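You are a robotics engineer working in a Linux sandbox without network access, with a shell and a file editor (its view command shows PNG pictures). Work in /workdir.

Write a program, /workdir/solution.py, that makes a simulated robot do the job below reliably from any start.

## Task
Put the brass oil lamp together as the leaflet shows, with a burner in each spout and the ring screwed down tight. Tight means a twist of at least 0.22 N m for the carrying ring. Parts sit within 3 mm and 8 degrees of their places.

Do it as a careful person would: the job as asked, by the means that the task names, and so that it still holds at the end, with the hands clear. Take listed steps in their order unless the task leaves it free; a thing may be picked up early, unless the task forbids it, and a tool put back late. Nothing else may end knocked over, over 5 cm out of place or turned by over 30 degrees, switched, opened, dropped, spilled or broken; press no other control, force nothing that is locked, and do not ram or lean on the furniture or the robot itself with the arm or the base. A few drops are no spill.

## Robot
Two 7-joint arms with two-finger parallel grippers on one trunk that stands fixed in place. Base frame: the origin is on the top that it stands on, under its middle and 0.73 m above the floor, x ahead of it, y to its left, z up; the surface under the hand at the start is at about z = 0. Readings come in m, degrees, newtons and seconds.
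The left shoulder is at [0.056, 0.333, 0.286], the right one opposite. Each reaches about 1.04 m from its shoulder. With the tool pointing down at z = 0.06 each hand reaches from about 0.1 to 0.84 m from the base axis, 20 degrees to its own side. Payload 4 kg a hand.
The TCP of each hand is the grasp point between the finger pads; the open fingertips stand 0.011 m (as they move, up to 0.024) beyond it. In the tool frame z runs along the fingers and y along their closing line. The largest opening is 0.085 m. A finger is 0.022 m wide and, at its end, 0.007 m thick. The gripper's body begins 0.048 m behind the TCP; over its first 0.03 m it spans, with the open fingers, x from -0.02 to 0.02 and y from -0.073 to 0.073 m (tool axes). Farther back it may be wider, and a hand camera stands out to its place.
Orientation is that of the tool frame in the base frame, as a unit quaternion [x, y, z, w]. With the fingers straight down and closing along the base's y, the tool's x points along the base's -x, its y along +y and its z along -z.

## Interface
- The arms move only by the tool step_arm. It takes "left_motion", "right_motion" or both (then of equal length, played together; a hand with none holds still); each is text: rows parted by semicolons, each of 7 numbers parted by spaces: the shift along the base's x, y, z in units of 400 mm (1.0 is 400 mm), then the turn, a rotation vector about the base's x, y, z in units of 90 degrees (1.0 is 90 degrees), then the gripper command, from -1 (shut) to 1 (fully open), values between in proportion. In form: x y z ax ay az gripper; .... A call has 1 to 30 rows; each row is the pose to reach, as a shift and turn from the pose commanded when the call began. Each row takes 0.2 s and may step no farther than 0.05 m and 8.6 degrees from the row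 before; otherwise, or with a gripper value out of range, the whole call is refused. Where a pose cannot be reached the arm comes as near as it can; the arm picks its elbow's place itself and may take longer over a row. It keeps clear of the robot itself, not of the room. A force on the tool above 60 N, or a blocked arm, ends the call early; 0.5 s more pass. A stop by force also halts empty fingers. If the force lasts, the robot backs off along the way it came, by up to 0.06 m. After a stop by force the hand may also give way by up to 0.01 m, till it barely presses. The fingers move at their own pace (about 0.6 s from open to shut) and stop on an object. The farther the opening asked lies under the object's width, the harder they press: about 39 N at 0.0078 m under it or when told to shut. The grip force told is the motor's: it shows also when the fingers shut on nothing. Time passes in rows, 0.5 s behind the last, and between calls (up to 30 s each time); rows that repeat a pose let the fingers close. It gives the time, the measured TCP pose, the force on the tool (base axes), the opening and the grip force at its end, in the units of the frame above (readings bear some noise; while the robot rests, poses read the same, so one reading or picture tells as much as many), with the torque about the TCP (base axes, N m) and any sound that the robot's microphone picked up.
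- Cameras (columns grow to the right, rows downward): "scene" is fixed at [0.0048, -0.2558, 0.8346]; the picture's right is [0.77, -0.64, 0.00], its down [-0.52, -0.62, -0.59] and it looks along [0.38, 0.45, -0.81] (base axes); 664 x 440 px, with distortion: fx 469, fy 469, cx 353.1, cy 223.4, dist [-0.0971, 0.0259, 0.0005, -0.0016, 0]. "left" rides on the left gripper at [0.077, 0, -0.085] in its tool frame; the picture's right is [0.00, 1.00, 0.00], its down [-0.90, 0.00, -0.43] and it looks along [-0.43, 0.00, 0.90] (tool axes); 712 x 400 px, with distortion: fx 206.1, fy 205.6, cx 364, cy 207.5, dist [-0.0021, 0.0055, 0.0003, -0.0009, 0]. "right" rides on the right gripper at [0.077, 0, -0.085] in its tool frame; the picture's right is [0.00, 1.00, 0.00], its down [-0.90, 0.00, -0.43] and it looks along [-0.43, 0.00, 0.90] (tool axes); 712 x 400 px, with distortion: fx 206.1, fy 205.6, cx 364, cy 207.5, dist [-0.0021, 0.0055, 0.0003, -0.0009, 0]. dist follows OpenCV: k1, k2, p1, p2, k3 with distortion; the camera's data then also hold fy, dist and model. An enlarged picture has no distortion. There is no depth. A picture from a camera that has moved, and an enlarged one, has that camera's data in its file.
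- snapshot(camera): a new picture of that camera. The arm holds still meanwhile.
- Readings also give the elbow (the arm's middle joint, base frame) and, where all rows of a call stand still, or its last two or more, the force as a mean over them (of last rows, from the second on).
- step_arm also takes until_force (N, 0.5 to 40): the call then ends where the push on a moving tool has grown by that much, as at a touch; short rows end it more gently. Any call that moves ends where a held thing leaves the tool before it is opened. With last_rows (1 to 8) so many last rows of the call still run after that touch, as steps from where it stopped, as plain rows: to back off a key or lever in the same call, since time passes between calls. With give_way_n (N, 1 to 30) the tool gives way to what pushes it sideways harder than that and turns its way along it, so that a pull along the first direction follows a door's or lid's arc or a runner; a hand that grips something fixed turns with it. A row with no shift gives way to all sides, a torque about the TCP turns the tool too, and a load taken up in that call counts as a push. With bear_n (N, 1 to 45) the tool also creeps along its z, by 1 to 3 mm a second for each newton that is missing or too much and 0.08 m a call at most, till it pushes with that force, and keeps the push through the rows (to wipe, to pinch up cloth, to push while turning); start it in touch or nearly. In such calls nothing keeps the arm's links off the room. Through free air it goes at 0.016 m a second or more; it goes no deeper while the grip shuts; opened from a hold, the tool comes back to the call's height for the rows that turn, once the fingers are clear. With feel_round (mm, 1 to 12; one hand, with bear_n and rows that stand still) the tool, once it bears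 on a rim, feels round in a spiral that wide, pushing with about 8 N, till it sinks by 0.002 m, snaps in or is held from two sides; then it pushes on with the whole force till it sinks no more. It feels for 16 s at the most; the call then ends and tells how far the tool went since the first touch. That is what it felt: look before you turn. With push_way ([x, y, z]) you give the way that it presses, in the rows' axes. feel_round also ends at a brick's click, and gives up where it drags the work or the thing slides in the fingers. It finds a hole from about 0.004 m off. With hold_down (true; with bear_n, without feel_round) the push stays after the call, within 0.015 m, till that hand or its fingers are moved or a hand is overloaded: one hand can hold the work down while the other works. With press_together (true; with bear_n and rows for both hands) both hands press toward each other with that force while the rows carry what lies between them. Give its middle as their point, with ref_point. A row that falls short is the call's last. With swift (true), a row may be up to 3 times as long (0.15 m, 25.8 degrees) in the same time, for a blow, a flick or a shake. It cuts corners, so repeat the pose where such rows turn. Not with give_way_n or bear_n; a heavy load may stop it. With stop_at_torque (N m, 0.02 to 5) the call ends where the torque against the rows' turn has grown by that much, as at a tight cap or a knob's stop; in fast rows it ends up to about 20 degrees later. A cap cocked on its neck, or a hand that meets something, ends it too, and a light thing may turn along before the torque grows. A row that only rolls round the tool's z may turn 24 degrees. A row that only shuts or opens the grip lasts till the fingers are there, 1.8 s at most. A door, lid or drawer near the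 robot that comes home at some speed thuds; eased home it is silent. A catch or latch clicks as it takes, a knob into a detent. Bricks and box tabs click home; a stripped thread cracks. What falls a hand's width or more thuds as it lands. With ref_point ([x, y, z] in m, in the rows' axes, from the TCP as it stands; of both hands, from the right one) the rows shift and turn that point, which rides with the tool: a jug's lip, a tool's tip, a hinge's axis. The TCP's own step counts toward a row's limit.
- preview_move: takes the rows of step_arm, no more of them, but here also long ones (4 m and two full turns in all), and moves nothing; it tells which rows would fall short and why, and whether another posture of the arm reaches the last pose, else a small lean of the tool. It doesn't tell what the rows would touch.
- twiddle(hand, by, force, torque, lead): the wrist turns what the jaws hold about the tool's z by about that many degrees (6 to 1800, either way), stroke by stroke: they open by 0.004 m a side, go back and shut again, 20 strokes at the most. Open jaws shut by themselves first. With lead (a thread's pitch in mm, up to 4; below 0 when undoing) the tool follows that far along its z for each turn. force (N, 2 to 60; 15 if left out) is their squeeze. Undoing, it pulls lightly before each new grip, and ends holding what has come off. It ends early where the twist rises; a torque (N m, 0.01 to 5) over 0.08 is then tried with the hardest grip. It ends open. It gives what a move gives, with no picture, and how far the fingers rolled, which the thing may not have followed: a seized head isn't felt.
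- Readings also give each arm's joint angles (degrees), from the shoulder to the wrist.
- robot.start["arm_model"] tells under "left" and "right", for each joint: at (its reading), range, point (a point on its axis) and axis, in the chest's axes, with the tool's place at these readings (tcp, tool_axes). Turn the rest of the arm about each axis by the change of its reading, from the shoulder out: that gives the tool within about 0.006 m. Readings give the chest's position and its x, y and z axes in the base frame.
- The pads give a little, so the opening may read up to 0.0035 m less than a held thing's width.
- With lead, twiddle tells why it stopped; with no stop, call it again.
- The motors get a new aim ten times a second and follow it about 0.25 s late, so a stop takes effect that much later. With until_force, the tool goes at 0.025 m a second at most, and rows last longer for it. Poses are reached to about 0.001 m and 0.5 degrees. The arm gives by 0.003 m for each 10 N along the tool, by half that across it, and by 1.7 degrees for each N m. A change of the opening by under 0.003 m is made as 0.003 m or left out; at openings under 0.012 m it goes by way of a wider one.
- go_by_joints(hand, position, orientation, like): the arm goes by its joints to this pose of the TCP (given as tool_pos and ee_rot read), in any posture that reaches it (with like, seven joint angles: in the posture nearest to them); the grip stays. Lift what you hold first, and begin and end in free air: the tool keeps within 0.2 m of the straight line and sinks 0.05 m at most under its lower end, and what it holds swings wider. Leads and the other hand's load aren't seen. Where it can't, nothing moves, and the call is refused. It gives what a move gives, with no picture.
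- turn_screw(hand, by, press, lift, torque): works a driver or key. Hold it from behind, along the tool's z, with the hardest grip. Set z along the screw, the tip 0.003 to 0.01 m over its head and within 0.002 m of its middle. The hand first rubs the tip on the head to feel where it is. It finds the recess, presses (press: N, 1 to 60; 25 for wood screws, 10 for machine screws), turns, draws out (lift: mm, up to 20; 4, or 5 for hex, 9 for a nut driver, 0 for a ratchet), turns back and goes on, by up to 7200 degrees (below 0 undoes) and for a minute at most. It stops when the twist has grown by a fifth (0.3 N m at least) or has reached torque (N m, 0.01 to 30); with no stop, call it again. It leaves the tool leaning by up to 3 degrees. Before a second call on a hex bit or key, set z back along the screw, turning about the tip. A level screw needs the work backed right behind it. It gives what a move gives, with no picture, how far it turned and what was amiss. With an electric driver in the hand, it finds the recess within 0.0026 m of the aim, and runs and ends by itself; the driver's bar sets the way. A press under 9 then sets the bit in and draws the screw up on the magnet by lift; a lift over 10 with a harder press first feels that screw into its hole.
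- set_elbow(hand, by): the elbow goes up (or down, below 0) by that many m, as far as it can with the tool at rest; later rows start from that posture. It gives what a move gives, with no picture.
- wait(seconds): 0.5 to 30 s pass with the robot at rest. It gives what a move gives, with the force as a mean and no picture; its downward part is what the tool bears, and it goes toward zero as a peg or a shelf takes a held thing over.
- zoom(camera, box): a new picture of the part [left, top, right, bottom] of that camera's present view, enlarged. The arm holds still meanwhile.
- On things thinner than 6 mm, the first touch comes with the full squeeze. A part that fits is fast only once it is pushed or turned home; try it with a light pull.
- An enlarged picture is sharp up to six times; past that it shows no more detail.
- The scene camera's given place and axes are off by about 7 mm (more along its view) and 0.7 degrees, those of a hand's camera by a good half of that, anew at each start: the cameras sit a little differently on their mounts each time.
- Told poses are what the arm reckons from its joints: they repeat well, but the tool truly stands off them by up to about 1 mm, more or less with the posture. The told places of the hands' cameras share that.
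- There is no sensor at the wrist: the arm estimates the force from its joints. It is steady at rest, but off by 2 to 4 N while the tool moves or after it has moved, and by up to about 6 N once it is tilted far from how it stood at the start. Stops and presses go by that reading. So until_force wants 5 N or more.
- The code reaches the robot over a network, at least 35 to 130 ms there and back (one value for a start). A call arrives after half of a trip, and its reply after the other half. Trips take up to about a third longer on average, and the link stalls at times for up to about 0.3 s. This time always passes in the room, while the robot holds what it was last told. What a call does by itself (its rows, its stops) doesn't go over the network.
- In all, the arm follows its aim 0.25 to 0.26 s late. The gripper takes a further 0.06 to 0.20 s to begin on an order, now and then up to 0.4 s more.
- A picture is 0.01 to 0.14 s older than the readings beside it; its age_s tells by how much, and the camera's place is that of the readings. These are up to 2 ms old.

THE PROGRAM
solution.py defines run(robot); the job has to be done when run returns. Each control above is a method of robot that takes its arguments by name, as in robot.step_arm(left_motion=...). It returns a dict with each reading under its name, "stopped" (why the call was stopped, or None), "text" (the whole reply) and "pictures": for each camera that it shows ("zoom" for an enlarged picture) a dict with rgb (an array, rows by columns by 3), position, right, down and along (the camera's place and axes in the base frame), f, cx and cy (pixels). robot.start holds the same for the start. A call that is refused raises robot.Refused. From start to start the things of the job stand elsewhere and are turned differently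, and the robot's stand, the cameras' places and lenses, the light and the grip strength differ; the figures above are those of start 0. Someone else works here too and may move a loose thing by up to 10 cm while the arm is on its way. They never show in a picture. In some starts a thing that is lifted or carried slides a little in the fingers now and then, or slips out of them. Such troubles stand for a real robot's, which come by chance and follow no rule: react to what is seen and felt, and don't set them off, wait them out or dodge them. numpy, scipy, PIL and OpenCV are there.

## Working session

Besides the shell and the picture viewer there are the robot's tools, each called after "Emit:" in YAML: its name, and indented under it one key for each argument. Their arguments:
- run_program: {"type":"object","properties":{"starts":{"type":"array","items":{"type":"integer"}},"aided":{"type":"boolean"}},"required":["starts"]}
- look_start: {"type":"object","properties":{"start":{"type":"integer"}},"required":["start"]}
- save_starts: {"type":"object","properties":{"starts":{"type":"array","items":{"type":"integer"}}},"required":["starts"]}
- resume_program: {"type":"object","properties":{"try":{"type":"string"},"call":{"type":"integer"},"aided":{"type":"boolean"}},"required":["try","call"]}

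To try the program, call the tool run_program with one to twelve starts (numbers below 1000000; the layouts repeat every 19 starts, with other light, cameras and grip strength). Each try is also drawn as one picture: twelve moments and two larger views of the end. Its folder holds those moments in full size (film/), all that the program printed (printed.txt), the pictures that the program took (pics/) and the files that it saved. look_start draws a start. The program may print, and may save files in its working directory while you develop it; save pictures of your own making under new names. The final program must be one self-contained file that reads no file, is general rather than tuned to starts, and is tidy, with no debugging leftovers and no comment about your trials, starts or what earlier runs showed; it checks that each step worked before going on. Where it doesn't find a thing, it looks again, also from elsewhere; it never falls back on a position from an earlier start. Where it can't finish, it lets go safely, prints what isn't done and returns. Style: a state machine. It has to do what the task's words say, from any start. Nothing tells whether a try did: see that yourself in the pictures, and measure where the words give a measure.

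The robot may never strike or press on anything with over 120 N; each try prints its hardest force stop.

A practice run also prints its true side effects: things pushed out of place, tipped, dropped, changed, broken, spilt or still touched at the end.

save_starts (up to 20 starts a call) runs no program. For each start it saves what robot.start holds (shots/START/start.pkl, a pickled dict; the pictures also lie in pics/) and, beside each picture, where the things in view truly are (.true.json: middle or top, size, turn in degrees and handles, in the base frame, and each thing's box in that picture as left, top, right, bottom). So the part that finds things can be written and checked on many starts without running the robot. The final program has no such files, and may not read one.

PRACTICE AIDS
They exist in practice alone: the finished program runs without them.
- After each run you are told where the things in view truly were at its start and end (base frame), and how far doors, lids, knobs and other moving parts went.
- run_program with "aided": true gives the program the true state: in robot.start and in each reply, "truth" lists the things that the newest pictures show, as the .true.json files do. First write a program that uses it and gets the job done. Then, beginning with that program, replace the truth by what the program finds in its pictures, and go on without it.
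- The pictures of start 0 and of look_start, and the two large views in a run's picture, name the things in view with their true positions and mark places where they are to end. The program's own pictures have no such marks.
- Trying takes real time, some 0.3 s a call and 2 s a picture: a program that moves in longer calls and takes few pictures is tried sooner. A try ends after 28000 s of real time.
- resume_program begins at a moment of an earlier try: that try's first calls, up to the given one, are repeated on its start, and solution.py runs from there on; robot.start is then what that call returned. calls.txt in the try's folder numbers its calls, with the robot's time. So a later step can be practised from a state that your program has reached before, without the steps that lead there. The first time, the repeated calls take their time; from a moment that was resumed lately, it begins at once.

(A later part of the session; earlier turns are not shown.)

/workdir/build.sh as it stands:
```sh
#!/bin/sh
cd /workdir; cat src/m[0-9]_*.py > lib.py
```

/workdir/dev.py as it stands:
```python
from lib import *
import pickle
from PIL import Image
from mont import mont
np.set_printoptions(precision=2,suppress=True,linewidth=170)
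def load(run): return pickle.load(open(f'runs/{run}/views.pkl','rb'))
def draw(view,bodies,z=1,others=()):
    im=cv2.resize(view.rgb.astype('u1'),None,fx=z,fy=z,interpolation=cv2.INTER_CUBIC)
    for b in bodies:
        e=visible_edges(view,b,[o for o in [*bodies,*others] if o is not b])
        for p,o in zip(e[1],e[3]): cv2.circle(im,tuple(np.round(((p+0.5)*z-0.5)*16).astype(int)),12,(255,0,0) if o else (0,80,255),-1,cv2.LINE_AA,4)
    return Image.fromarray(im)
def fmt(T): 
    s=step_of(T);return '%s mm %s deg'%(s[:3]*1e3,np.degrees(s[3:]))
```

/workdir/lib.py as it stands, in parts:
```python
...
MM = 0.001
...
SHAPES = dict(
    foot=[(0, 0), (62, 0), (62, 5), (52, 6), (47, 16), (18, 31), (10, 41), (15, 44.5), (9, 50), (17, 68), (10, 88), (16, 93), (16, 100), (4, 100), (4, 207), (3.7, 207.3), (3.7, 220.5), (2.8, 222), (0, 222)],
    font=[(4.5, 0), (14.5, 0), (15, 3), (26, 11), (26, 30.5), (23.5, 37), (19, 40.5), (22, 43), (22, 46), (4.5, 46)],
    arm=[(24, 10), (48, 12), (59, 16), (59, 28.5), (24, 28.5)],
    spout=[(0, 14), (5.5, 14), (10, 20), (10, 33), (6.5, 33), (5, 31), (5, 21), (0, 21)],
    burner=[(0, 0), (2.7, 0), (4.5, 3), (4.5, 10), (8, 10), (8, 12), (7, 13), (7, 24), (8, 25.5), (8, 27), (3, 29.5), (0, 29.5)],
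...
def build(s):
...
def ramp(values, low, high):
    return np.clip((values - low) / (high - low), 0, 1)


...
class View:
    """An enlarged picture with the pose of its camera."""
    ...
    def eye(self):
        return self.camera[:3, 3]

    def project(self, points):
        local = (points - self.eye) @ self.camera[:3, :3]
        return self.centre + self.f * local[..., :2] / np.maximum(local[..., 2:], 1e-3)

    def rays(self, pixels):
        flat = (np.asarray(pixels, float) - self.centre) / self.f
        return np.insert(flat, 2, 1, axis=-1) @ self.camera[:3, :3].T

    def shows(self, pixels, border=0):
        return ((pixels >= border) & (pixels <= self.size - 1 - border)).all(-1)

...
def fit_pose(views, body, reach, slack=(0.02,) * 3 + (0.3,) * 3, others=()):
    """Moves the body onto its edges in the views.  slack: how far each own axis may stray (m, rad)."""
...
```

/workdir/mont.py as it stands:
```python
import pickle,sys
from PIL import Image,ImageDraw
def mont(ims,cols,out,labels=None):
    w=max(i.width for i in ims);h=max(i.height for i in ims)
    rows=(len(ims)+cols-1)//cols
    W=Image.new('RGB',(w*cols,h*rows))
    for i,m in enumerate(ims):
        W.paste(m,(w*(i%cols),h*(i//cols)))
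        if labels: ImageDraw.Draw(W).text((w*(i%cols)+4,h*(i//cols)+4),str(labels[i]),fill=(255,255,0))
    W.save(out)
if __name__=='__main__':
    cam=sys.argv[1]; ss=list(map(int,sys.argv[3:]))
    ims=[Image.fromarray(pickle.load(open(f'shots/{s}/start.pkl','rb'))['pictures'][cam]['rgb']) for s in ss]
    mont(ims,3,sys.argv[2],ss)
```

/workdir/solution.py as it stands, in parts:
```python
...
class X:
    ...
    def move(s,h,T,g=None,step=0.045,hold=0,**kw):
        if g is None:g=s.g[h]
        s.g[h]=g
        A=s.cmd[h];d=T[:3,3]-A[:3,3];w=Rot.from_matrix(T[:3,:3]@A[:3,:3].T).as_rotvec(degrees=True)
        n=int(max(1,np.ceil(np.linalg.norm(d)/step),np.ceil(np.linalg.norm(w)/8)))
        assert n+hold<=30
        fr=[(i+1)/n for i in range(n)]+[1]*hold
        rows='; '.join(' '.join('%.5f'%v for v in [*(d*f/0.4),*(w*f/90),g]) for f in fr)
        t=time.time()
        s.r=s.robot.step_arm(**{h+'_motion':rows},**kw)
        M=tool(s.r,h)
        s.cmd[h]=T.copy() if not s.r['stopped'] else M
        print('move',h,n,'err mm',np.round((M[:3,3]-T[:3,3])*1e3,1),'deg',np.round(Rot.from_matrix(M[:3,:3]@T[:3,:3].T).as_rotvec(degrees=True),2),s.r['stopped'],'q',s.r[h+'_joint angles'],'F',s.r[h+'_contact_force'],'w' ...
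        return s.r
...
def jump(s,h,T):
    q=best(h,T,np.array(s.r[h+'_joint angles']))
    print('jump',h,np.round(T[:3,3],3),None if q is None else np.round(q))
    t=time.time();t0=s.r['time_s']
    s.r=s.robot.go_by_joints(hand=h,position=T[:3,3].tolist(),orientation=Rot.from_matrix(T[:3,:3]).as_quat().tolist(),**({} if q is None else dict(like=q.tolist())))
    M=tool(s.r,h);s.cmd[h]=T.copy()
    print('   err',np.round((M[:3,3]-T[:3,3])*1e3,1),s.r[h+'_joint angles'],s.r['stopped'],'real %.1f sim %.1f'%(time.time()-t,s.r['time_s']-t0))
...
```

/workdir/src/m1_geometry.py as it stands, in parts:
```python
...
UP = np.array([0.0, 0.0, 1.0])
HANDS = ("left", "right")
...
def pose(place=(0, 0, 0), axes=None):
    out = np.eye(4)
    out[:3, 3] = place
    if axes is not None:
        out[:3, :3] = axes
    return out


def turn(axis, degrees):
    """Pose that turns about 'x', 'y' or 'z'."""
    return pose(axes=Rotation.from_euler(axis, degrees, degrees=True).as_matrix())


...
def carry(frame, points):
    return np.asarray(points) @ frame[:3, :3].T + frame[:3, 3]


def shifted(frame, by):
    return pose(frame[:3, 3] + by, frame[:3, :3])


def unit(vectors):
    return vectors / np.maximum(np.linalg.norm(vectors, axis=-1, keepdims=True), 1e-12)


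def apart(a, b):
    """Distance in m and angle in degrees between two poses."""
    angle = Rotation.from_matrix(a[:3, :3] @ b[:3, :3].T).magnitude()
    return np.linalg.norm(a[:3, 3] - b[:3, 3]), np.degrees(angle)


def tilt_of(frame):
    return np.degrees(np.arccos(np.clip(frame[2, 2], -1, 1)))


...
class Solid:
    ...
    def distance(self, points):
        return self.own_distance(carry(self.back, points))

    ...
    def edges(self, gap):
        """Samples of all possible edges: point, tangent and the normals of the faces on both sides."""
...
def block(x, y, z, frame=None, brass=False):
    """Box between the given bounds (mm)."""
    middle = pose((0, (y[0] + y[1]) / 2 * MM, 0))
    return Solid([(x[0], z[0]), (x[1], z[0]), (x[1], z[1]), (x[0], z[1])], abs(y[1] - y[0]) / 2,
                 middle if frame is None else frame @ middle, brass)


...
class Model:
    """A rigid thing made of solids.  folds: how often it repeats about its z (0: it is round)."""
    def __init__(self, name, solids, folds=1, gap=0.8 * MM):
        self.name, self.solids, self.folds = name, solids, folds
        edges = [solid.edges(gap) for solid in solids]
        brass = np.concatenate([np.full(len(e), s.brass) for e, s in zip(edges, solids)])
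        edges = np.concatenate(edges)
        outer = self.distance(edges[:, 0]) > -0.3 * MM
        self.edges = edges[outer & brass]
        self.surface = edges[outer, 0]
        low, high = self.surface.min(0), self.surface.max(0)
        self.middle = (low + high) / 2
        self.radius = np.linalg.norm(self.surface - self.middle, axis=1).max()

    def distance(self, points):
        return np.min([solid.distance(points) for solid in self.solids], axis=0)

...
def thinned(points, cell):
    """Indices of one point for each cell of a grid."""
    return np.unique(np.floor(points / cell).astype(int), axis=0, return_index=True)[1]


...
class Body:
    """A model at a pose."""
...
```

```bash
cd /workdir; cat >> dev.py <<'E'
NAMES={'lamp foot':'foot','lamp font':'font','wick burner':'burner','font dome':'dome','shade holder':'shade','carrying ring':'ring'}
def truth_of(v,key,near=None):
    c=[t for t in v['truth'] if NAMES.get(t['name'])==key]
    if near is not None: c.sort(key=lambda t:np.linalg.norm(np.array(t['centre'])-near))
    return c[0]
def guess(model,t,views,reach=4*MM,verbose=False):
    """pose from truth (centre,tilt) by trying tilt directions"""
    best=None
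    for az in (range(0,360,20) if t['tilt']>3 else [0]):
      for spin in ([0] if model.folds==0 else range(0,360//model.folds,30) if t['tilt']>3 else [t['yaw']]):
        T=turn('z',az)@turn('y',t['tilt'])@turn('z',spin);T[:3,3]=np.array(t['centre'])-T[:3,:3]@model.middle
        b=Body(model,T);pts=carry(T,model.surface[::40]);s=0
        for v in views:
            p=v.project(pts);ok=v.shows(p);p=p[ok].astype(int);s+=cv2.GaussianBlur(v.brass,(0,0),5)[p[:,1],p[:,0]].sum()
        best=(best or [])+[(s,b)]
    best.sort(key=lambda x:-x[0])
    r=[fit_pose(views,b,reach) for s,b in best[:4]]
    return max(r,key=lambda x:x[1])
E
cat > /tmp/k.py <<'E'
from dev import *
M=build(SHAPES);ims=[]
A=load('003_start3')
for i,k in enumerate(['burner','ring','shade','dome','font']):
    v=View(A[i],'x');c=v.eye+v.rays(v.size/2)*0.2/abs(v.rays(v.size/2)[2])
    b,a=guess(M[k],truth_of(A[i],k,c),[v],6*MM);print(k,a,b.middle*1e3,tilt_of(b.pose));ims.append(draw(v,[b]))
A=load('012_start0')
v=View(A[27],'x');print(truth_of(A[27],'foot'))
b,a=guess(M['foot'],truth_of(A[27],'foot'),[View(x,'x') for x in A[27:31]],6*MM);print(a,fmt(b.pose))
ims+=[draw(View(x,'x'),[b]) for x in A[27:31]]
for i,k in ((15,'font'),(16,'font'),(17,'dome')):
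    v=View(A[i],'x');b,a=guess(M[k],truth_of(A[i],k),[v],6*MM);print(k,a,b.middle*1e3,tilt_of(b.pose));ims.append(draw(v,[b]))
mont(ims[:6],2,'/tmp/a.png');mont(ims[6:],2,'/tmp/b.png')
E
python3 - < /tmp/k.py
```

```text
burner 0.8726114649681529 [215.48  11.51   1.13] 94.54199696780557
ring 0.758364312267658 [ 284.49 -197.5    14.26] 88.7668626575372
shade 0.7957559681697612 [ 373.73 -142.43   36.39] 0.17412052954104612
dome 0.8724279835390947 [454.25 443.97  23.69] 104.31042985812589
font 0.8561020036429873 [251.23 411.59  26.83] 6.790143421349176
{'name': 'lamp foot', 'centre': [0.321, 0.177, 0.111], 'size': [0.124, 0.124, 0.222], 'yaw': -68.0, 'tilt': 0, 'foot_top_z': [0.0, 0.222]}
0.7318181818181818 [319.7  179.17   2.08] mm [0.33 0.2  6.08] deg
font 0.7105751391465677 [310.05 374.44  40.52] 0.3758421267877136
font 0.5863377609108159 [317.54 380.01  39.73] 1.1147630602948784
dome 0.7802690582959642 [505.41 409.78  36.67] 0.21213403055196622
```

View /tmp/a.png

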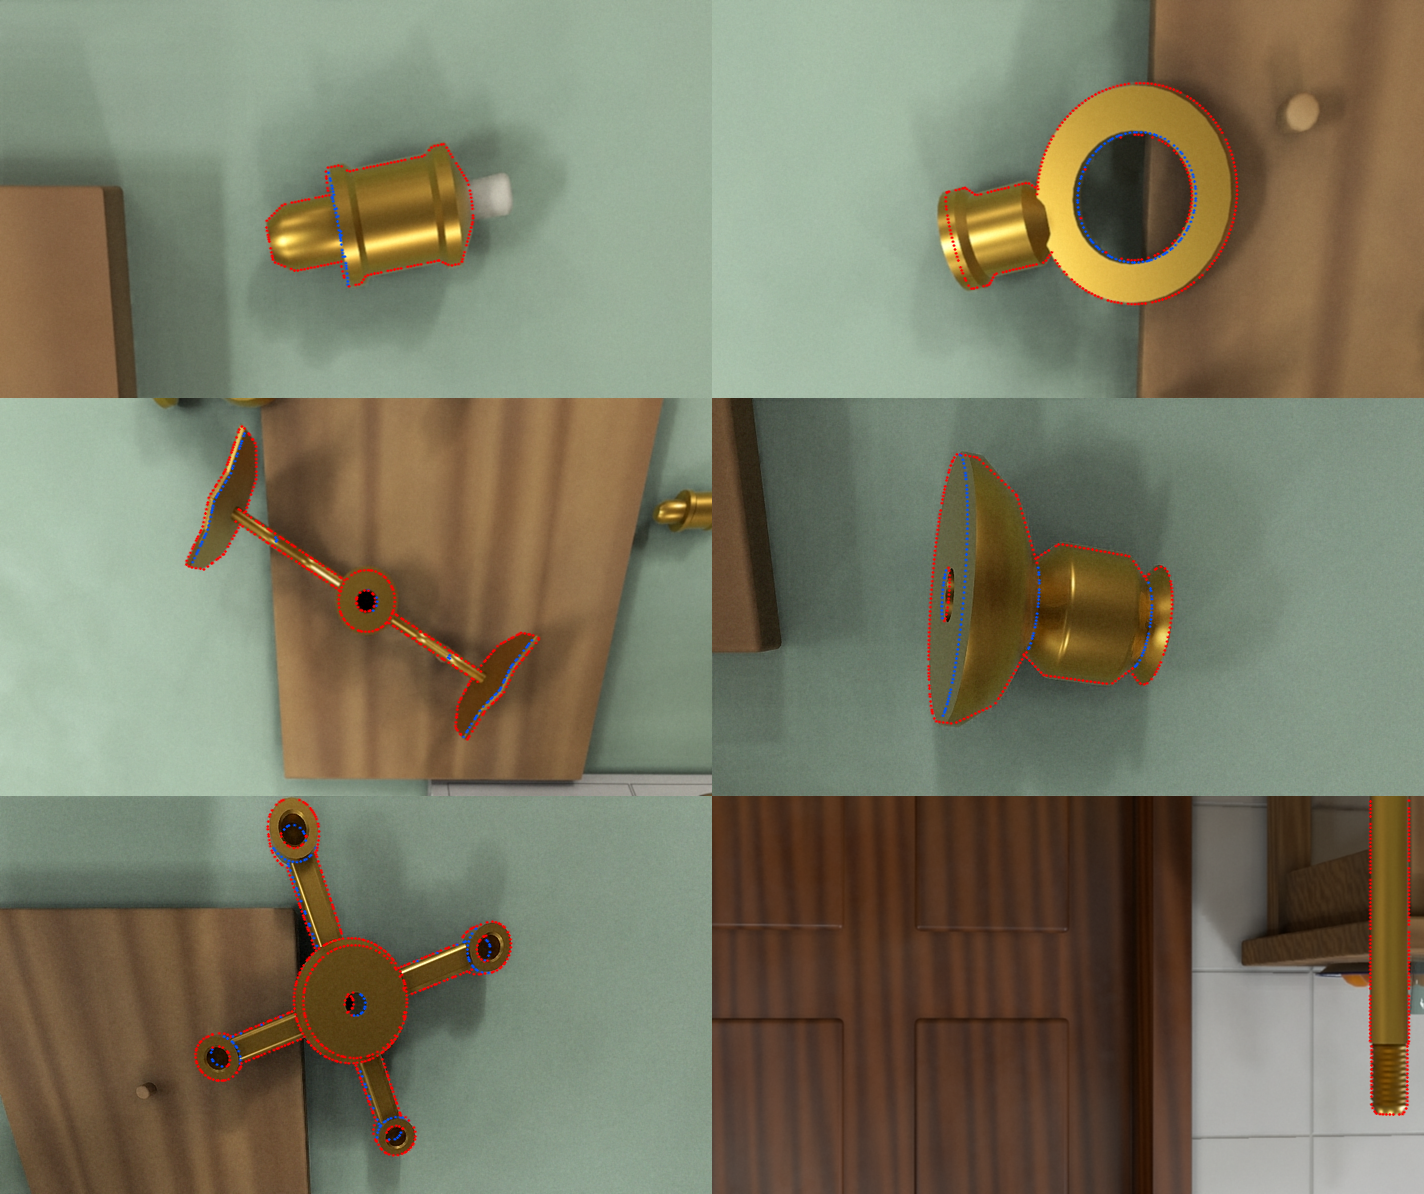

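View /tmp/b.png

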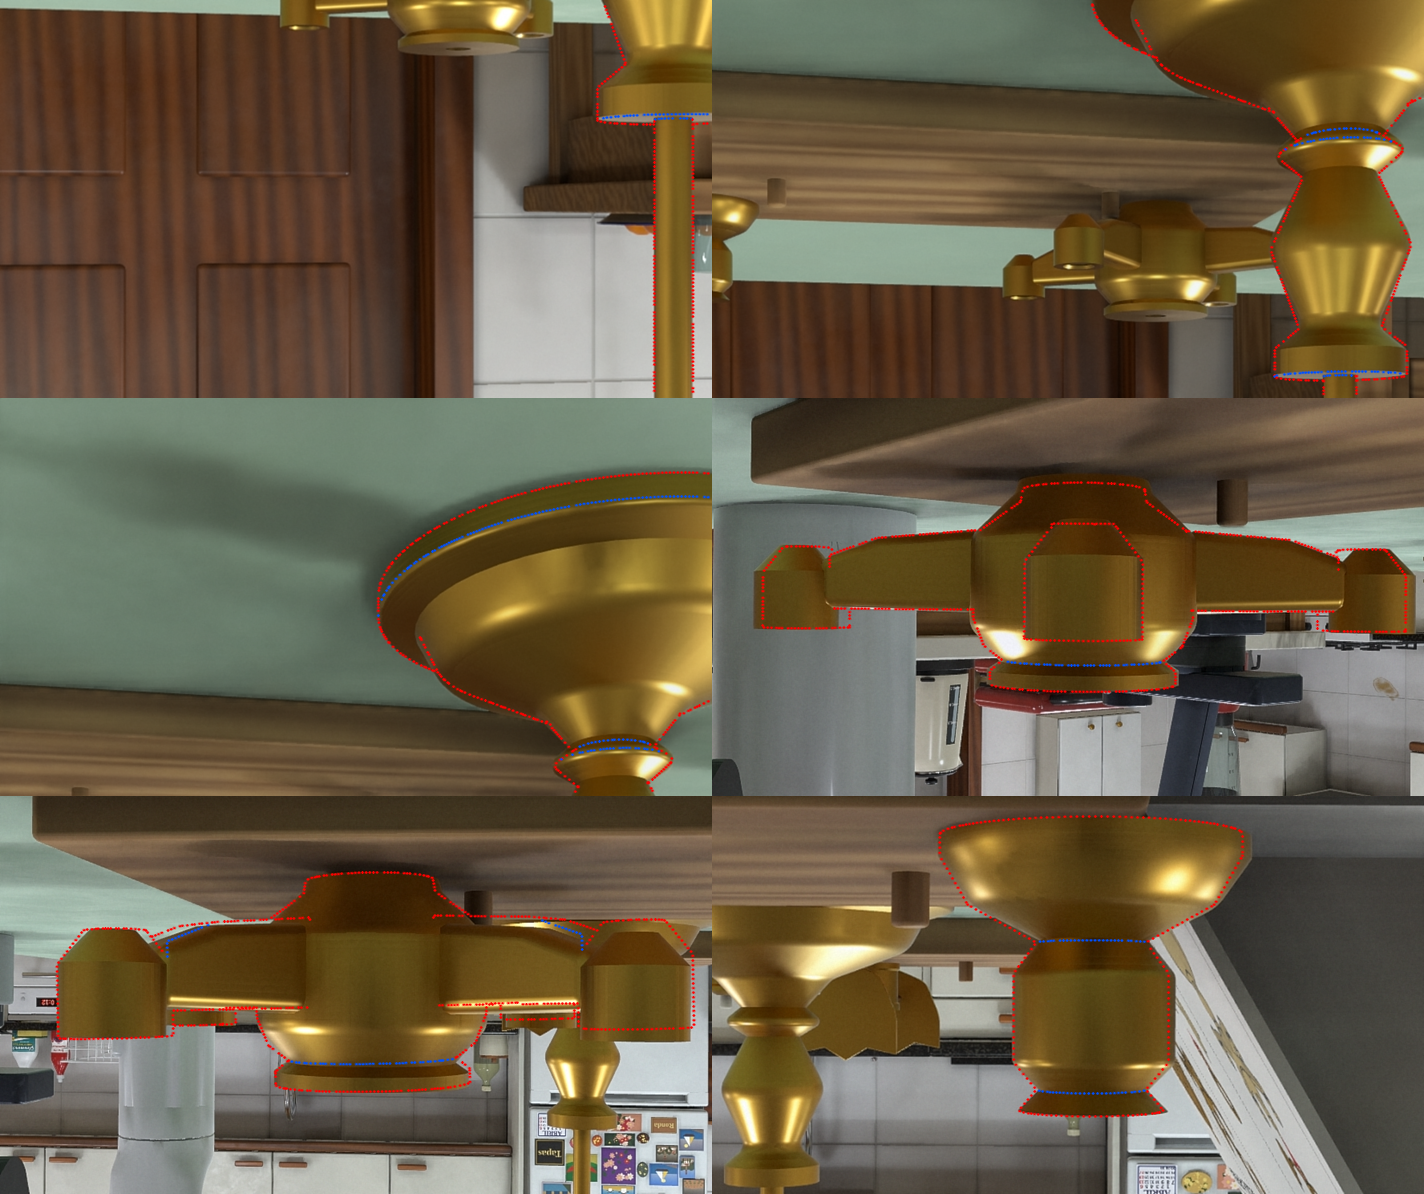

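```bash
cd /workdir; python3 - <<E
import pickle,numpy as np
for s in range(19):
    S=pickle.load(open(f'shots/{s}/start.pkl','rb'))
    print(s,S['left_joint angles'],S['right_joint angles'],np.round(S['left_tool_pos'],2),np.round(S['right_tool_pos'],2))
print(S.keys());print(S['arm_model'])
E
python3 mont.py scene /tmp/a.png 1 3 6 8 10 15
```

```text
0 [-55.4, 36.1, -95.7, 89.6, 35.9, 93.6, 141.1] [31.4, 15.1, -13.0, 85.7, 3.5, 79.5, 135.5] [0.43 0.33 0.34] [ 0.37 -0.06  0.33]
1 [41.5, 48.2, 4.3, 36.6, -3.3, 95.3, 141.1] [1.0, 6.3, 34.5, 91.5, -3.7, 83.5, -146.1] [ 0.54 -0.08  0.29] [ 0.37 -0.5   0.36]
2 [10.9, 35.2, -29.6, 68.1, 16.7, 80.8, 141.4] [42.4, 19.8, 63.7, 97.0, -18.3, 74.6, -155.2] [0.54 0.09 0.27] [ 0.45 -0.36  0.29]
3 [-52.8, 37.4, -88.4, 98.4, 37.8, 82.3, 138.9] [11.8, 24.3, -29.5, 82.6, 12.0, 76.3, 138.0] [0.43 0.33 0.28] [ 0.45 -0.09  0.29]
4 [-9.3, 21.7, -28.4, 91.0, 10.8, 70.0, 158.9] [11.2, 35.4, -28.6, 69.8, 16.4, 78.7, 141.5] [0.48 0.25 0.26] [ 0.54 -0.09  0.26]
5 [-36.4, 43.2, -73.8, 79.7, 41.2, 86.6, 145.2] [12.7, 24.9, -28.4, 84.4, 12.0, 73.8, 138.0] [0.54 0.32 0.27] [ 0.45 -0.09  0.27]
6 [7.6, 16.0, 31.1, 86.5, -8.3, 79.8, -155.9] [40.6, 16.3, -3.0, 80.3, 0.7, 83.5, 136.5] [0.46 0.44 0.32] [ 0.37 -0.04  0.34]
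7 [32.3, 30.6, -15.2, 55.7, 7.7, 94.6, 135.1] [-7.7, 9.4, 26.8, 93.4, -4.2, 78.2, -144.9] [ 0.46 -0.01  0.36] [ 0.39 -0.52  0.33]
8 [44.8, 35.9, 0.3, 45.3, 0.0, 98.8, 135.4] [11.9, 26.4, 48.6, 86.1, -20.0, 76.6, -141.6] [ 0.46 -0.06  0.36] [ 0.49 -0.48  0.28]
9 [122.8, -34.1, 72.9, 101.3, 32.4, 90.0, 126.8] [0.9, 21.8, -37.8, 88.0, 13.7, 74.8, 139.6] [0.38 0.26 0.33] [ 0.44 -0.13  0.29]
10 [17.8, 37.1, -24.3, 61.0, 14.4, 84.6, 141.0] [117.8, -38.6, 77.7, 96.2, 37.7, 92.7, 138.8] [0.54 0.06 0.29] [ 0.42 -0.34  0.33]
11 [-38.5, 25.0, -68.1, 83.6, 23.1, 86.7, 151.0] [33.6, 15.8, -10.6, 86.0, 2.8, 78.4, 135.7] [0.46 0.29 0.35] [ 0.37 -0.05  0.32]
12 [134.8, -50.3, 81.0, 97.8, 49.6, 91.9, 123.5] [2.0, 21.9, -37.9, 85.2, 13.6, 77.6, 139.2] [0.46 0.29 0.26] [ 0.44 -0.13  0.3 ]
13 [117.1, -41.2, 75.0, 97.6, 39.6, 93.9, 136.5] [24.7, 12.5, -17.7, 87.6, 3.8, 80.6, 137.4] [0.42 0.35 0.32] [ 0.37 -0.08  0.34]
14 [32.2, 27.8, -10.6, 59.6, 5.0, 92.9, 138.6] [-1.9, 5.1, 30.5, 95.5, -2.7, 80.1, -147.3] [0.46 0.02 0.37] [ 0.36 -0.5   0.34]
15 [41.1, 31.3, 0.0, 53.3, 0.0, 95.4, 138.9] [36.7, 7.8, 61.5, 100.2, -7.1, 76.1, -153.7] [ 0.46 -0.02  0.37] [ 0.39 -0.43  0.32]
16 [35.4, 31.7, -11.9, 53.3, 6.3, 95.4, 135.1] [47.7, 22.6, 89.5, 98.1, -22.8, 82.2, -135.0] [ 0.46 -0.02  0.37] [ 0.41 -0.43  0.32]
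17 [28.0, 26.8, -15.5, 61.8, 6.9, 92.1, 138.3] [30.5, 29.5, 62.8, 85.9, -26.4, 80.5, -146.4] [0.46 0.03 0.37] [ 0.51 -0.4   0.29]
18 [45.7, 35.4, 3.4, 46.2, -2.0, 98.4, 136.8] [13.1, 17.4, 45.3, 94.3, -12.8, 73.6, -145.5] [ 0.46 -0.06  0.37] [ 0.44 -0.47  0.29]
dict_keys(['stopped', 'text', 'time_s', 'left_tool_pos', 'left_ee_rot', 'left_contact_force', 'left_ft_torque', 'left_width', 'left_gripper_force', 'left_joint angles', 'left_elbow', 'right_tool_pos', 'right_ee_rot', 'right_contact_force', 'right_ft_torque', 'right_width', 'right_gripper_force', 'right_joint angles', 'right_elbow', 'chest position', 'chest axes', 'pictures', 'arm_model'])
{'left': {'at': [45.72, 35.36, 3.42, 46.17, -2.03, 98.44, 136.82], 'range': [[-175.0, 175.0], [-126.0, 126.0], [-175.0, 175.0], [2.0, 145.0], [-175.0, 175.0], [-117.0, 117.0], [-175.0, 175.0]], 'point': [[0.06, 0.33, -0.1283], [0.0638, 0.3338, 0.0], [0.1534, 0.2511, 0.1716], [0.2341, 0.1592, 0.343], [0.3799, 0.0134, 0.3736], [0.4562, -0.0585, 0.3893], [0.4561, -0.0588, 0.2218]], 'axis': [[0.0, 0.0, -1.0], [0.7159, 0.6982, 0.0], [0.404, -0.4143, 0.8156], [0.6806, 0.7318, 0.0345], [0.7207, -0.6773, 0.1481], [0.6849, 0.7287, -0.0005], [0.0005, -0.0013, -1.0]], 'slides': [False, False, False, False, False, False, False], 'tcp': [0.4562, -0.059, 0.0798], 'tool_axes': [[-1.0, 0.0008, -0.0005], [0.0008, 1.0, -0.0013], [0.0005, -0.0013, -1.0]]}, 'right': {'at': [13.12, 17.41, 45.29, 94.34, -12.8, 73.59, -145.5], 'range': [[-175.0, 175.0], [-126.0, 126.0], [-175.0, 175.0], [2.0, 145.0], [-175.0, 175.0], [-117.0, 117.0], [-175.0, 175.0]], 'point': [[0.06, -0.33, -0.1283], [0.0612, -0.3352, 0.0], [0.124, -0.3272, 0.2008], [0.1884, -0.3075, 0.4002], [0.3564, -0.4154, 0.3401], [0.4403, -0.4729, 0.3102], [0.4405, -0.4728, 0.1427]], 'axis': [[0.0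, 0.0, 1.0], [-0.227, 0.9739, 0.0], [-0.2913, -0.0679, -0.9542], [0.5008, 0.8391, -0.2126], [-0.7907, 0.5434, 0.282], [0.5664, 0.8242, 0.0], [-0.0004, 0.0003, 1.0]], 'slides': [False, False, False, False, False, False, False], 'tcp': [0.4405, -0.4728, 0.0007], 'tool_axes': [[-1.0, -0.0001, -0.0004], [-0.0001, 1.0, -0.0003], [0.0004, -0.0003, -1.0]]}}
```

View /tmp/a.png

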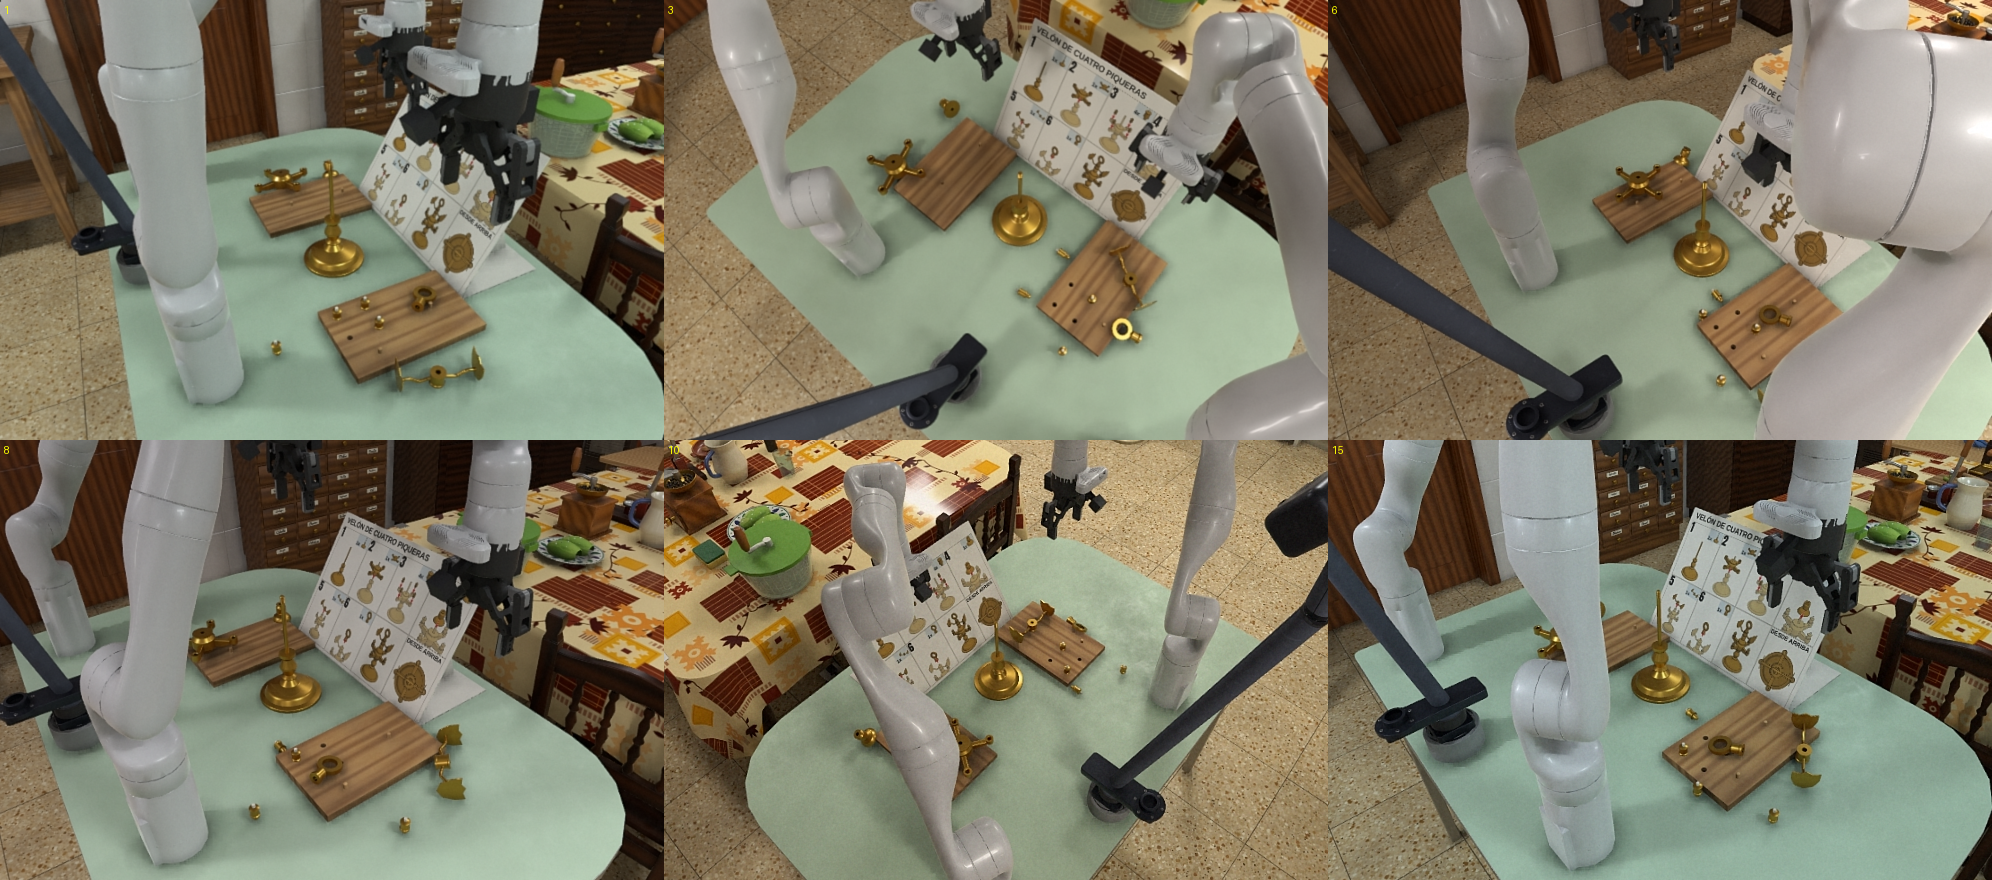

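```bash
cd /workdir; cat > src/m4_arms.py <<'E'


# ---------------------------------------------------------------- the robot's reach and shape

UPPER_ARM, FOREARM, WRIST = 0.4208, 0.3143, 0.3095
SHOULDERS = {"left": np.array([0.06, 0.333, 0.286]), "right": np.array([0.06, -0.333, 0.286])}
JOINT_SIGNS = {"left": np.array([-1, 1, 1, 1, 1, 1, 1]), "right": np.array([1, 1, -1, 1, -1, 1, -1])}
JOINT_LIMITS = np.array([175, 126, 175, 145, 175, 117, 175])
SWIVELS = np.arange(-80, 81, 10) + 0.01
FLANGE = np.diag([-1.0, -1.0, 1.0])
LENS = pose((0.077, 0, -0.085), [[0, -0.9018, -0.4321], [1, 0, 0], [0, -0.4321, 0.9018]])
WIDEST = 0.085


class Trouble(Exception):
    """A step did not work out; the job has to look again and try anew."""


def pointing(heading, lean=0.0, roll=0.0):
    """Tool that points down, leaning towards the heading; with no roll its camera trails behind."""
    return turn("z", heading) @ turn("y", 180 - lean) @ turn("z", roll)


def tool_at(hand, joints):
    angles = np.radians(joints) * JOINT_SIGNS[hand]
    upper = Rotation.from_euler("ZYZ", angles[:, :3])
    lower = upper * Rotation.from_euler("Y", angles[:, 3:4])
    axes = (lower * Rotation.from_euler("ZYZ", angles[:, 4:])).as_matrix()
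    tools = np.tile(np.eye(4), (len(joints), 1, 1))
    tools[:, :3, :3] = axes @ FLANGE
    tools[:, :3, 3] = SHOULDERS[hand] + UPPER_ARM * upper.apply(UP) + FOREARM * lower.apply(UP) + WRIST * axes[:, :, 2]
    return tools


def ball_joint(axes, flip):
    return (np.arctan2(axes[..., 1, 2] * flip, axes[..., 0, 2] * flip), np.arccos(np.clip(axes[..., 2, 2], -1, 1)) * flip,
            np.arctan2(axes[..., 2, 1] * flip, -axes[..., 2, 0] * flip))


def postures(hand, tools):
    """Joint angles for each tool pose, over elbow swivels and both wrist flips, and how awkward each is."""
    span = (tools[:, :3, 3] - WRIST * tools[:, :3, 2] - SHOULDERS[hand])[:, None]
    length = np.linalg.norm(span, axis=-1, keepdims=True)
    way = span / length
    raised = unit(UP - way[..., 2:] * way)
    ahead = np.clip((UPPER_ARM ** 2 - FOREARM ** 2 + length ** 2) / (2 * length), 0, UPPER_ARM - 1e-6)
    swivel = np.radians(SWIVELS)[:, None]
    elbow = ahead * way + np.sqrt(UPPER_ARM ** 2 - ahead ** 2) * (np.cos(swivel) * raised + np.sin(swivel) * np.cross(way, raised))
    hinge = unit(np.cross(elbow, span))
    upper, lower = (np.stack([np.cross(hinge, z), hinge, z], -1) for z in (unit(elbow), unit(span - elbow)))
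    shoulder = ball_joint(upper, np.where(upper[..., 2, 0] <= 0, 1, -1))
    bend = np.arccos(np.clip((upper[..., 2] * lower[..., 2]).sum(-1), -1, 1))
    wrist = np.swapaxes(lower, -1, -2) @ tools[:, None, :3, :3] @ FLANGE
    joints = np.concatenate([np.stack([*shoulder, bend, *ball_joint(wrist, flip)], -1) for flip in (1, -1)], 1)
    joints = np.degrees(joints) * JOINT_SIGNS[hand]
    spare = np.minimum((JOINT_LIMITS - np.abs(joints)).min(-1), joints[..., 3] - 12)
    strain = np.tile(SWIVELS / 40, 2) ** 2 + 4 * ramp(spare, 25, 5) ** 2 + ramp(np.abs(joints[..., 5]), 25, 0)
    return joints, np.where(spare > 4, strain, np.inf)


def strain_along(hand, tools):
    """Awkwardness of holding one kind of posture through the poses along the last axis of tools."""
    joints, strain = postures(hand, tools.reshape(-1, 4, 4))
    joints, strain = joints.reshape(*tools.shape[:-2], -1, 7), strain.reshape(*tools.shape[:-2], -1)
    wraps = (np.abs(np.diff(joints[..., 4:], axis=-3)) > 120).any(-1).any(-2)
    return np.where(wraps, np.inf, strain.max(-2))


def filled(x, y, z, radius):
    """Balls (middle and radius) that fill a box."""
    lines = [np.linspace(low + radius, high - radius, int(np.ceil((high - low) / radius / 1.8 - 0.12)))
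             if high - low > 2 * radius else [(low + high) / 2] for low, high in (x, y, z)]
    return np.stack(np.meshgrid(*lines, radius), -1).reshape(-1, 4)


def strung(start, end, half, radius):
    """Balls that fill a link of the gripper between two points (y, z), half wide along x."""
    count = int(np.linalg.norm(np.subtract(end, start)) / radius / 1.2) + 2
    return np.concatenate([filled((-half, half), (y, y), (z, z), radius) for y, z in np.linspace(start, end, count)])


def fingertip(width):
    """How far the fingers reach beyond the TCP at this opening."""
    return np.sqrt(0.057 ** 2 - (width / 2 - 0.0052) ** 2) - 0.0321


def gripper_balls(width):
    half, tip = width / 2 / MM, fingertip(width) / MM
    pivot, knuckle = np.array([half + 8, tip - 44]), np.array([57 + half / 8, -64 - half * 0.56])
    finger = np.concatenate([
        filled((-11, 11), (half, half + 6.5), (tip - 37, tip), 2),
        filled((-11, 11), (half + 6.5, half + 13.5), (tip - 39, tip - 7), 3.5),
        strung((13, -76), pivot, 20, 7), strung(pivot, pivot + (17, -5), 14, 7), strung(pivot + (17, -5), knuckle, 14, 8)])
    body = [filled((-20, 20), (-24, 24), (-80, -48), 8), filled((-30, 30), (-50, 50), (-104, -74), 13),
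            filled((-56, -30), (-17, 17), (-122, -82), 12), filled((68, 98), (-15, 15), (-116, -84), 12),
            filled((30, 80), (-13, 13), (-134, -102), 13), filled((25, 80), (-47, 47), (-180, -136), 17),
            filled((0, 0), (0, 0), (-200, -80), 41), filled((0, 0), (0, 0), (-365, -130), 52)]
    return np.concatenate([finger, finger * (1, -1, 1, 1), *body]) * MM


def balls_of(body):
    """The body's surface as balls of no size, in the frame that its pose is given in."""
    return np.insert(carry(body.pose, body.model.sparse), 3, 0, axis=1)


def clearance(tools, balls, bodies, far=0.03):
    """For each tool pose, how far the balls stay from the table and the bodies (up to far)."""
    points = balls[:, :3] @ np.swapaxes(tools[:, :3, :3], 1, 2) + tools[:, None, :3, 3]
    radii = np.broadcast_to(balls[:, 3], points.shape[:2])
    gaps = np.minimum(points[..., 2] - radii, far)
    for body in bodies:
        near = np.nonzero(np.square(points - body.middle).sum(-1) < np.square(body.model.radius + far + radii))
        if len(near[0]):
            gaps[near] = np.minimum(gaps[near], body.distance(points[near]) - radii[near])
    return gaps.min(1)


def line(start, goal, step, degrees=8.0):
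    """Poses on the straight way to the goal, without the start."""
    length, angle = apart(start, goal)
    shares = np.linspace(0, 1, int(max(length / step, angle / degrees)) + 2)[1:, None]
    whole = Rotation.from_matrix(goal[:3, :3] @ start[:3, :3].T).as_rotvec()
    tools = np.tile(start, (len(shares), 1, 1))
    tools[:, :3, :3] = Rotation.from_rotvec(shares * whole).as_matrix() @ start[:3, :3]
    tools[:, :3, 3] += shares * (goal - start)[:3, 3]
    return tools


def paced(tools, step, degrees):
    """Picks from closely spaced poses as few as the limits for one row allow."""
    rows, last = [], tools[0]
    for before, tool in zip(tools, tools[1:]):
        length, angle = apart(last, tool)
        if length > step or angle > degrees:
            rows.append(before)
            last = before
    return rows + [tools[-1]]


def sweep(hand, joints, goal_joints):
    """Closely spaced tool poses while all joints turn evenly."""
    count = int(np.abs(goal_joints - joints).sum() / 1.5) + 2
    return tool_at(hand, np.linspace(joints, goal_joints, count))


def find_route(hand, joints, start, goal, wanted, balls, bodies):
    """Rows from start to goal: up, across and down, as low as is safe.  wanted: strain of each posture at the goal."""
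    ends = clearance(np.array([start, goal]), balls, bodies, 6 * MM) - 1.5 * MM
    top = max(start[2, 3], goal[2, 3])
    for level in (None, top, top + 0.06, top + 0.13, top + 0.2, top + 0.28, top + 0.36):
        first, last = (end if level is None else pose((*end[:2, 3], level), end[:3, :3]) for end in (start, goal))
        rise, fall = line(start, first, 8 * MM), line(last, goal, 8 * MM)
        if any(clearance(leg, balls, bodies).min() < least for leg, least in zip((rise, fall), ends)):
            continue
        (leaving, arriving), _ = postures(hand, np.array([first, last]))
        leave = np.abs(leaving - joints)[:, 3:].sum(1) / 40 + np.minimum(strain_along(hand, rise[-1:]), 30)
        arrive = np.maximum(wanted, strain_along(hand, np.array([last, goal])))
        arrive = arrive + np.abs(arriving - leaving[leave.argmin()]).max(1) / 100
        if not np.isfinite(arrive.min()) or (level is not None and leave.min() > 30):
            continue
        across = sweep(hand, leaving[leave.argmin()], arriving[arrive.argmin()])
        away = np.min([np.linalg.norm(across[:, :3, 3] - end[:3, 3], axis=1) for end in (first, last)], axis=0)
        if (clearance(across[::3], balls, bodies) > np.minimum(ends.min() + 0.3 * away[::3], 0.025)).all():
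            return paced(np.concatenate([[start], rise, across, fall]), 0.047, 8.2), arriving[arrive.argmin()]
    return None


class Arm:
    """One arm with its gripper and camera."""

    def __init__(self, cell, hand):
        self.cell, self.hand = cell, hand
        self.opening = WIDEST
        self.held = None
        self.mount = np.eye(4)

    def reading(self, name):
        return np.array(self.cell.readings[f"{self.hand}_{name}"])

    @property
    def tool(self):
        return pose(self.reading("tool_pos"), Rotation.from_quat(self.reading("ee_rot")).as_matrix())

    def balls(self):
        own = gripper_balls(self.reading("width"))
        return own if self.held is None else np.concatenate([own, balls_of(self.held)])

    def follow(self, tools, **guards):
        """Plays the poses as rows; tells why the robot stopped them, if it did."""
        grip = 2 * self.opening / WIDEST - 1
        for first in range(0, len(tools), 30):
            start = self.tool
            rows = [[*(tool - start)[:3, 3] / 0.4,
                     *Rotation.from_matrix(tool[:3, :3] @ start[:3, :3].T).as_rotvec(degrees=True) / 90, grip]
                    for tool in tools[first:first + 30]]
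            text = "; ".join(" ".join(f"{value:.5f}" for value in row) for row in rows)
            stopped = self.cell.call("step_arm", **{f"{self.hand}_motion": text}, **guards)["stopped"]
            if stopped or not self.is_at(tools[first:first + 30][-1]):
                return stopped or "out of reach"
        return None

    def is_at(self, goal):
        length, angle = apart(self.tool, goal)
        return length < 4 * MM and angle < 2.5

    def slide(self, goal, step=0.02, **guards):
        return self.follow(line(self.tool, goal, step), **guards)

    def set_opening(self, opening):
        self.opening = float(np.clip(opening, 0, WIDEST))
        self.follow([self.tool] * 2)

    def jump(self, goal, joints):
        self.cell.call("go_by_joints", hand=self.hand, position=goal[:3, 3].tolist(),
                       orientation=Rotation.from_matrix(goal[:3, :3]).as_quat().tolist(), like=joints.tolist())
E
python3 - <<'E'
import re
s=open('/workdir/src/m1_geometry.py').read()
s=s.replace("        self.surface = edges[outer, 0]\n","        self.surface = edges[outer, 0]\n        self.sparse = self.surface[thinned(self.surface, 4 * MM)]\n")
open('/workdir/src/m1_geometry.py','w').write(s)
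E
./build.sh
cat > src/e6.py <<'E'

import time,pickle
class Cell:
    def __init__(s,robot): s.robot=robot;s.readings=robot.start
    def call(s,name,**kw):
        s.readings=getattr(s.robot,name)(**kw);return s.readings
def swivel(h,a):
    T=a.tool;W=T[:3,3]-WRIST*T[:3,2]-SHOULDERS[h];u=unit(W);up=unit(UP-u[2]*u);e=a.reading('elbow')-SHOULDERS[h]
    return np.degrees(np.arctan2(e@np.cross(u,up),e@up))
def run(robot):
    np.set_printoptions(precision=0,suppress=True,linewidth=200)
    c=Cell(robot);A={h:Arm(c,h) for h in HANDS};rng=np.random.default_rng(int(robot.start['left_tool_pos'][0]*1e4))
    wall=Body(Model('w',[block((-100,800),(-700,700),(0,270))],gap=0.02),np.eye(4))
    def park(h):
        s=1 if h=='left' else -1
        T=shifted(pointing(s*45),(0.3,s*0.62,0.38));q,st=postures(h,T[None]);a=A[h]
        t=c.readings['time_s'];a.jump(T,q[0,st.argmin()]);print('park',h,q[0,st.argmin()],a.reading('joint angles'),c.readings['time_s']-t)
    for h in HANDS: A[h].slide(shifted(A[h].tool,(0,0,0.38-A[h].tool[2,3])),0.045)
    for h in HANDS: park(h)
    for h in HANDS:
        a=A[h];n=0
        while n<14:
            T=shifted(pointing(rng.uniform(0,360),rng.choice([0,0,25,50,70]),rng.choice([0,180])),(rng.uniform(.15,.55),rng.uniform(-.2,.45)*(1 if h=='left' else -1),0.34))
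            w=strain_along(h,T[None])
            if w.min()>3:continue
            t=time.time();r=find_route(h,a.reading('joint angles'),a.tool,T,w,a.balls(),[wall]);t=time.time()-t
            if r is None: print('no route');continue
            n+=1;st=a.follow(r[0]);print(h,len(r[0]),'%.1f'%t,st,r[1],a.reading('joint angles'),'sw %.0f/%.0f'%(SWIVELS[np.abs(postures(h,T[None])[0][0]-r[1]).sum(1).argmin()%17],swivel(h,a)),'%.1f %.1f'%(apart(a.tool,T)[0]*1e3,apart(a.tool,T)[1]))
        park(h)
E
cat lib.py src/e6.py > solution.py
python3 - <<'E'
from dev import *
for h in HANDS:
    T=shifted(pointing(30,40,180),(0.4,0.1,0.2));q,s=postures(h,T[None]);print(np.abs(tool_at(h,q[0])-T).max(),s.min(),q[0,s.argmin()])
print(pointing(0),len(gripper_balls(0.04)),fingertip(0.085),fingertip(0.01))
E
```

```text
7.726081692641427e-16 6.25e-08 [  63.25   23.07    0.02  115.62   50.28   56.53 -127.79]
7.216449660063518e-16 0.06262506249999998 [  46.17   24.57  -22.8   115.45   81.18   30.8  -103.87]
[[-1.  0.  0.  0.]
 [ 0.  1.  0.  0.]
 [-0.  0. -1.  0.]
 [ 0.  0.  0.  1.]] 525 0.011001160077195142 0.024899649121727062
```

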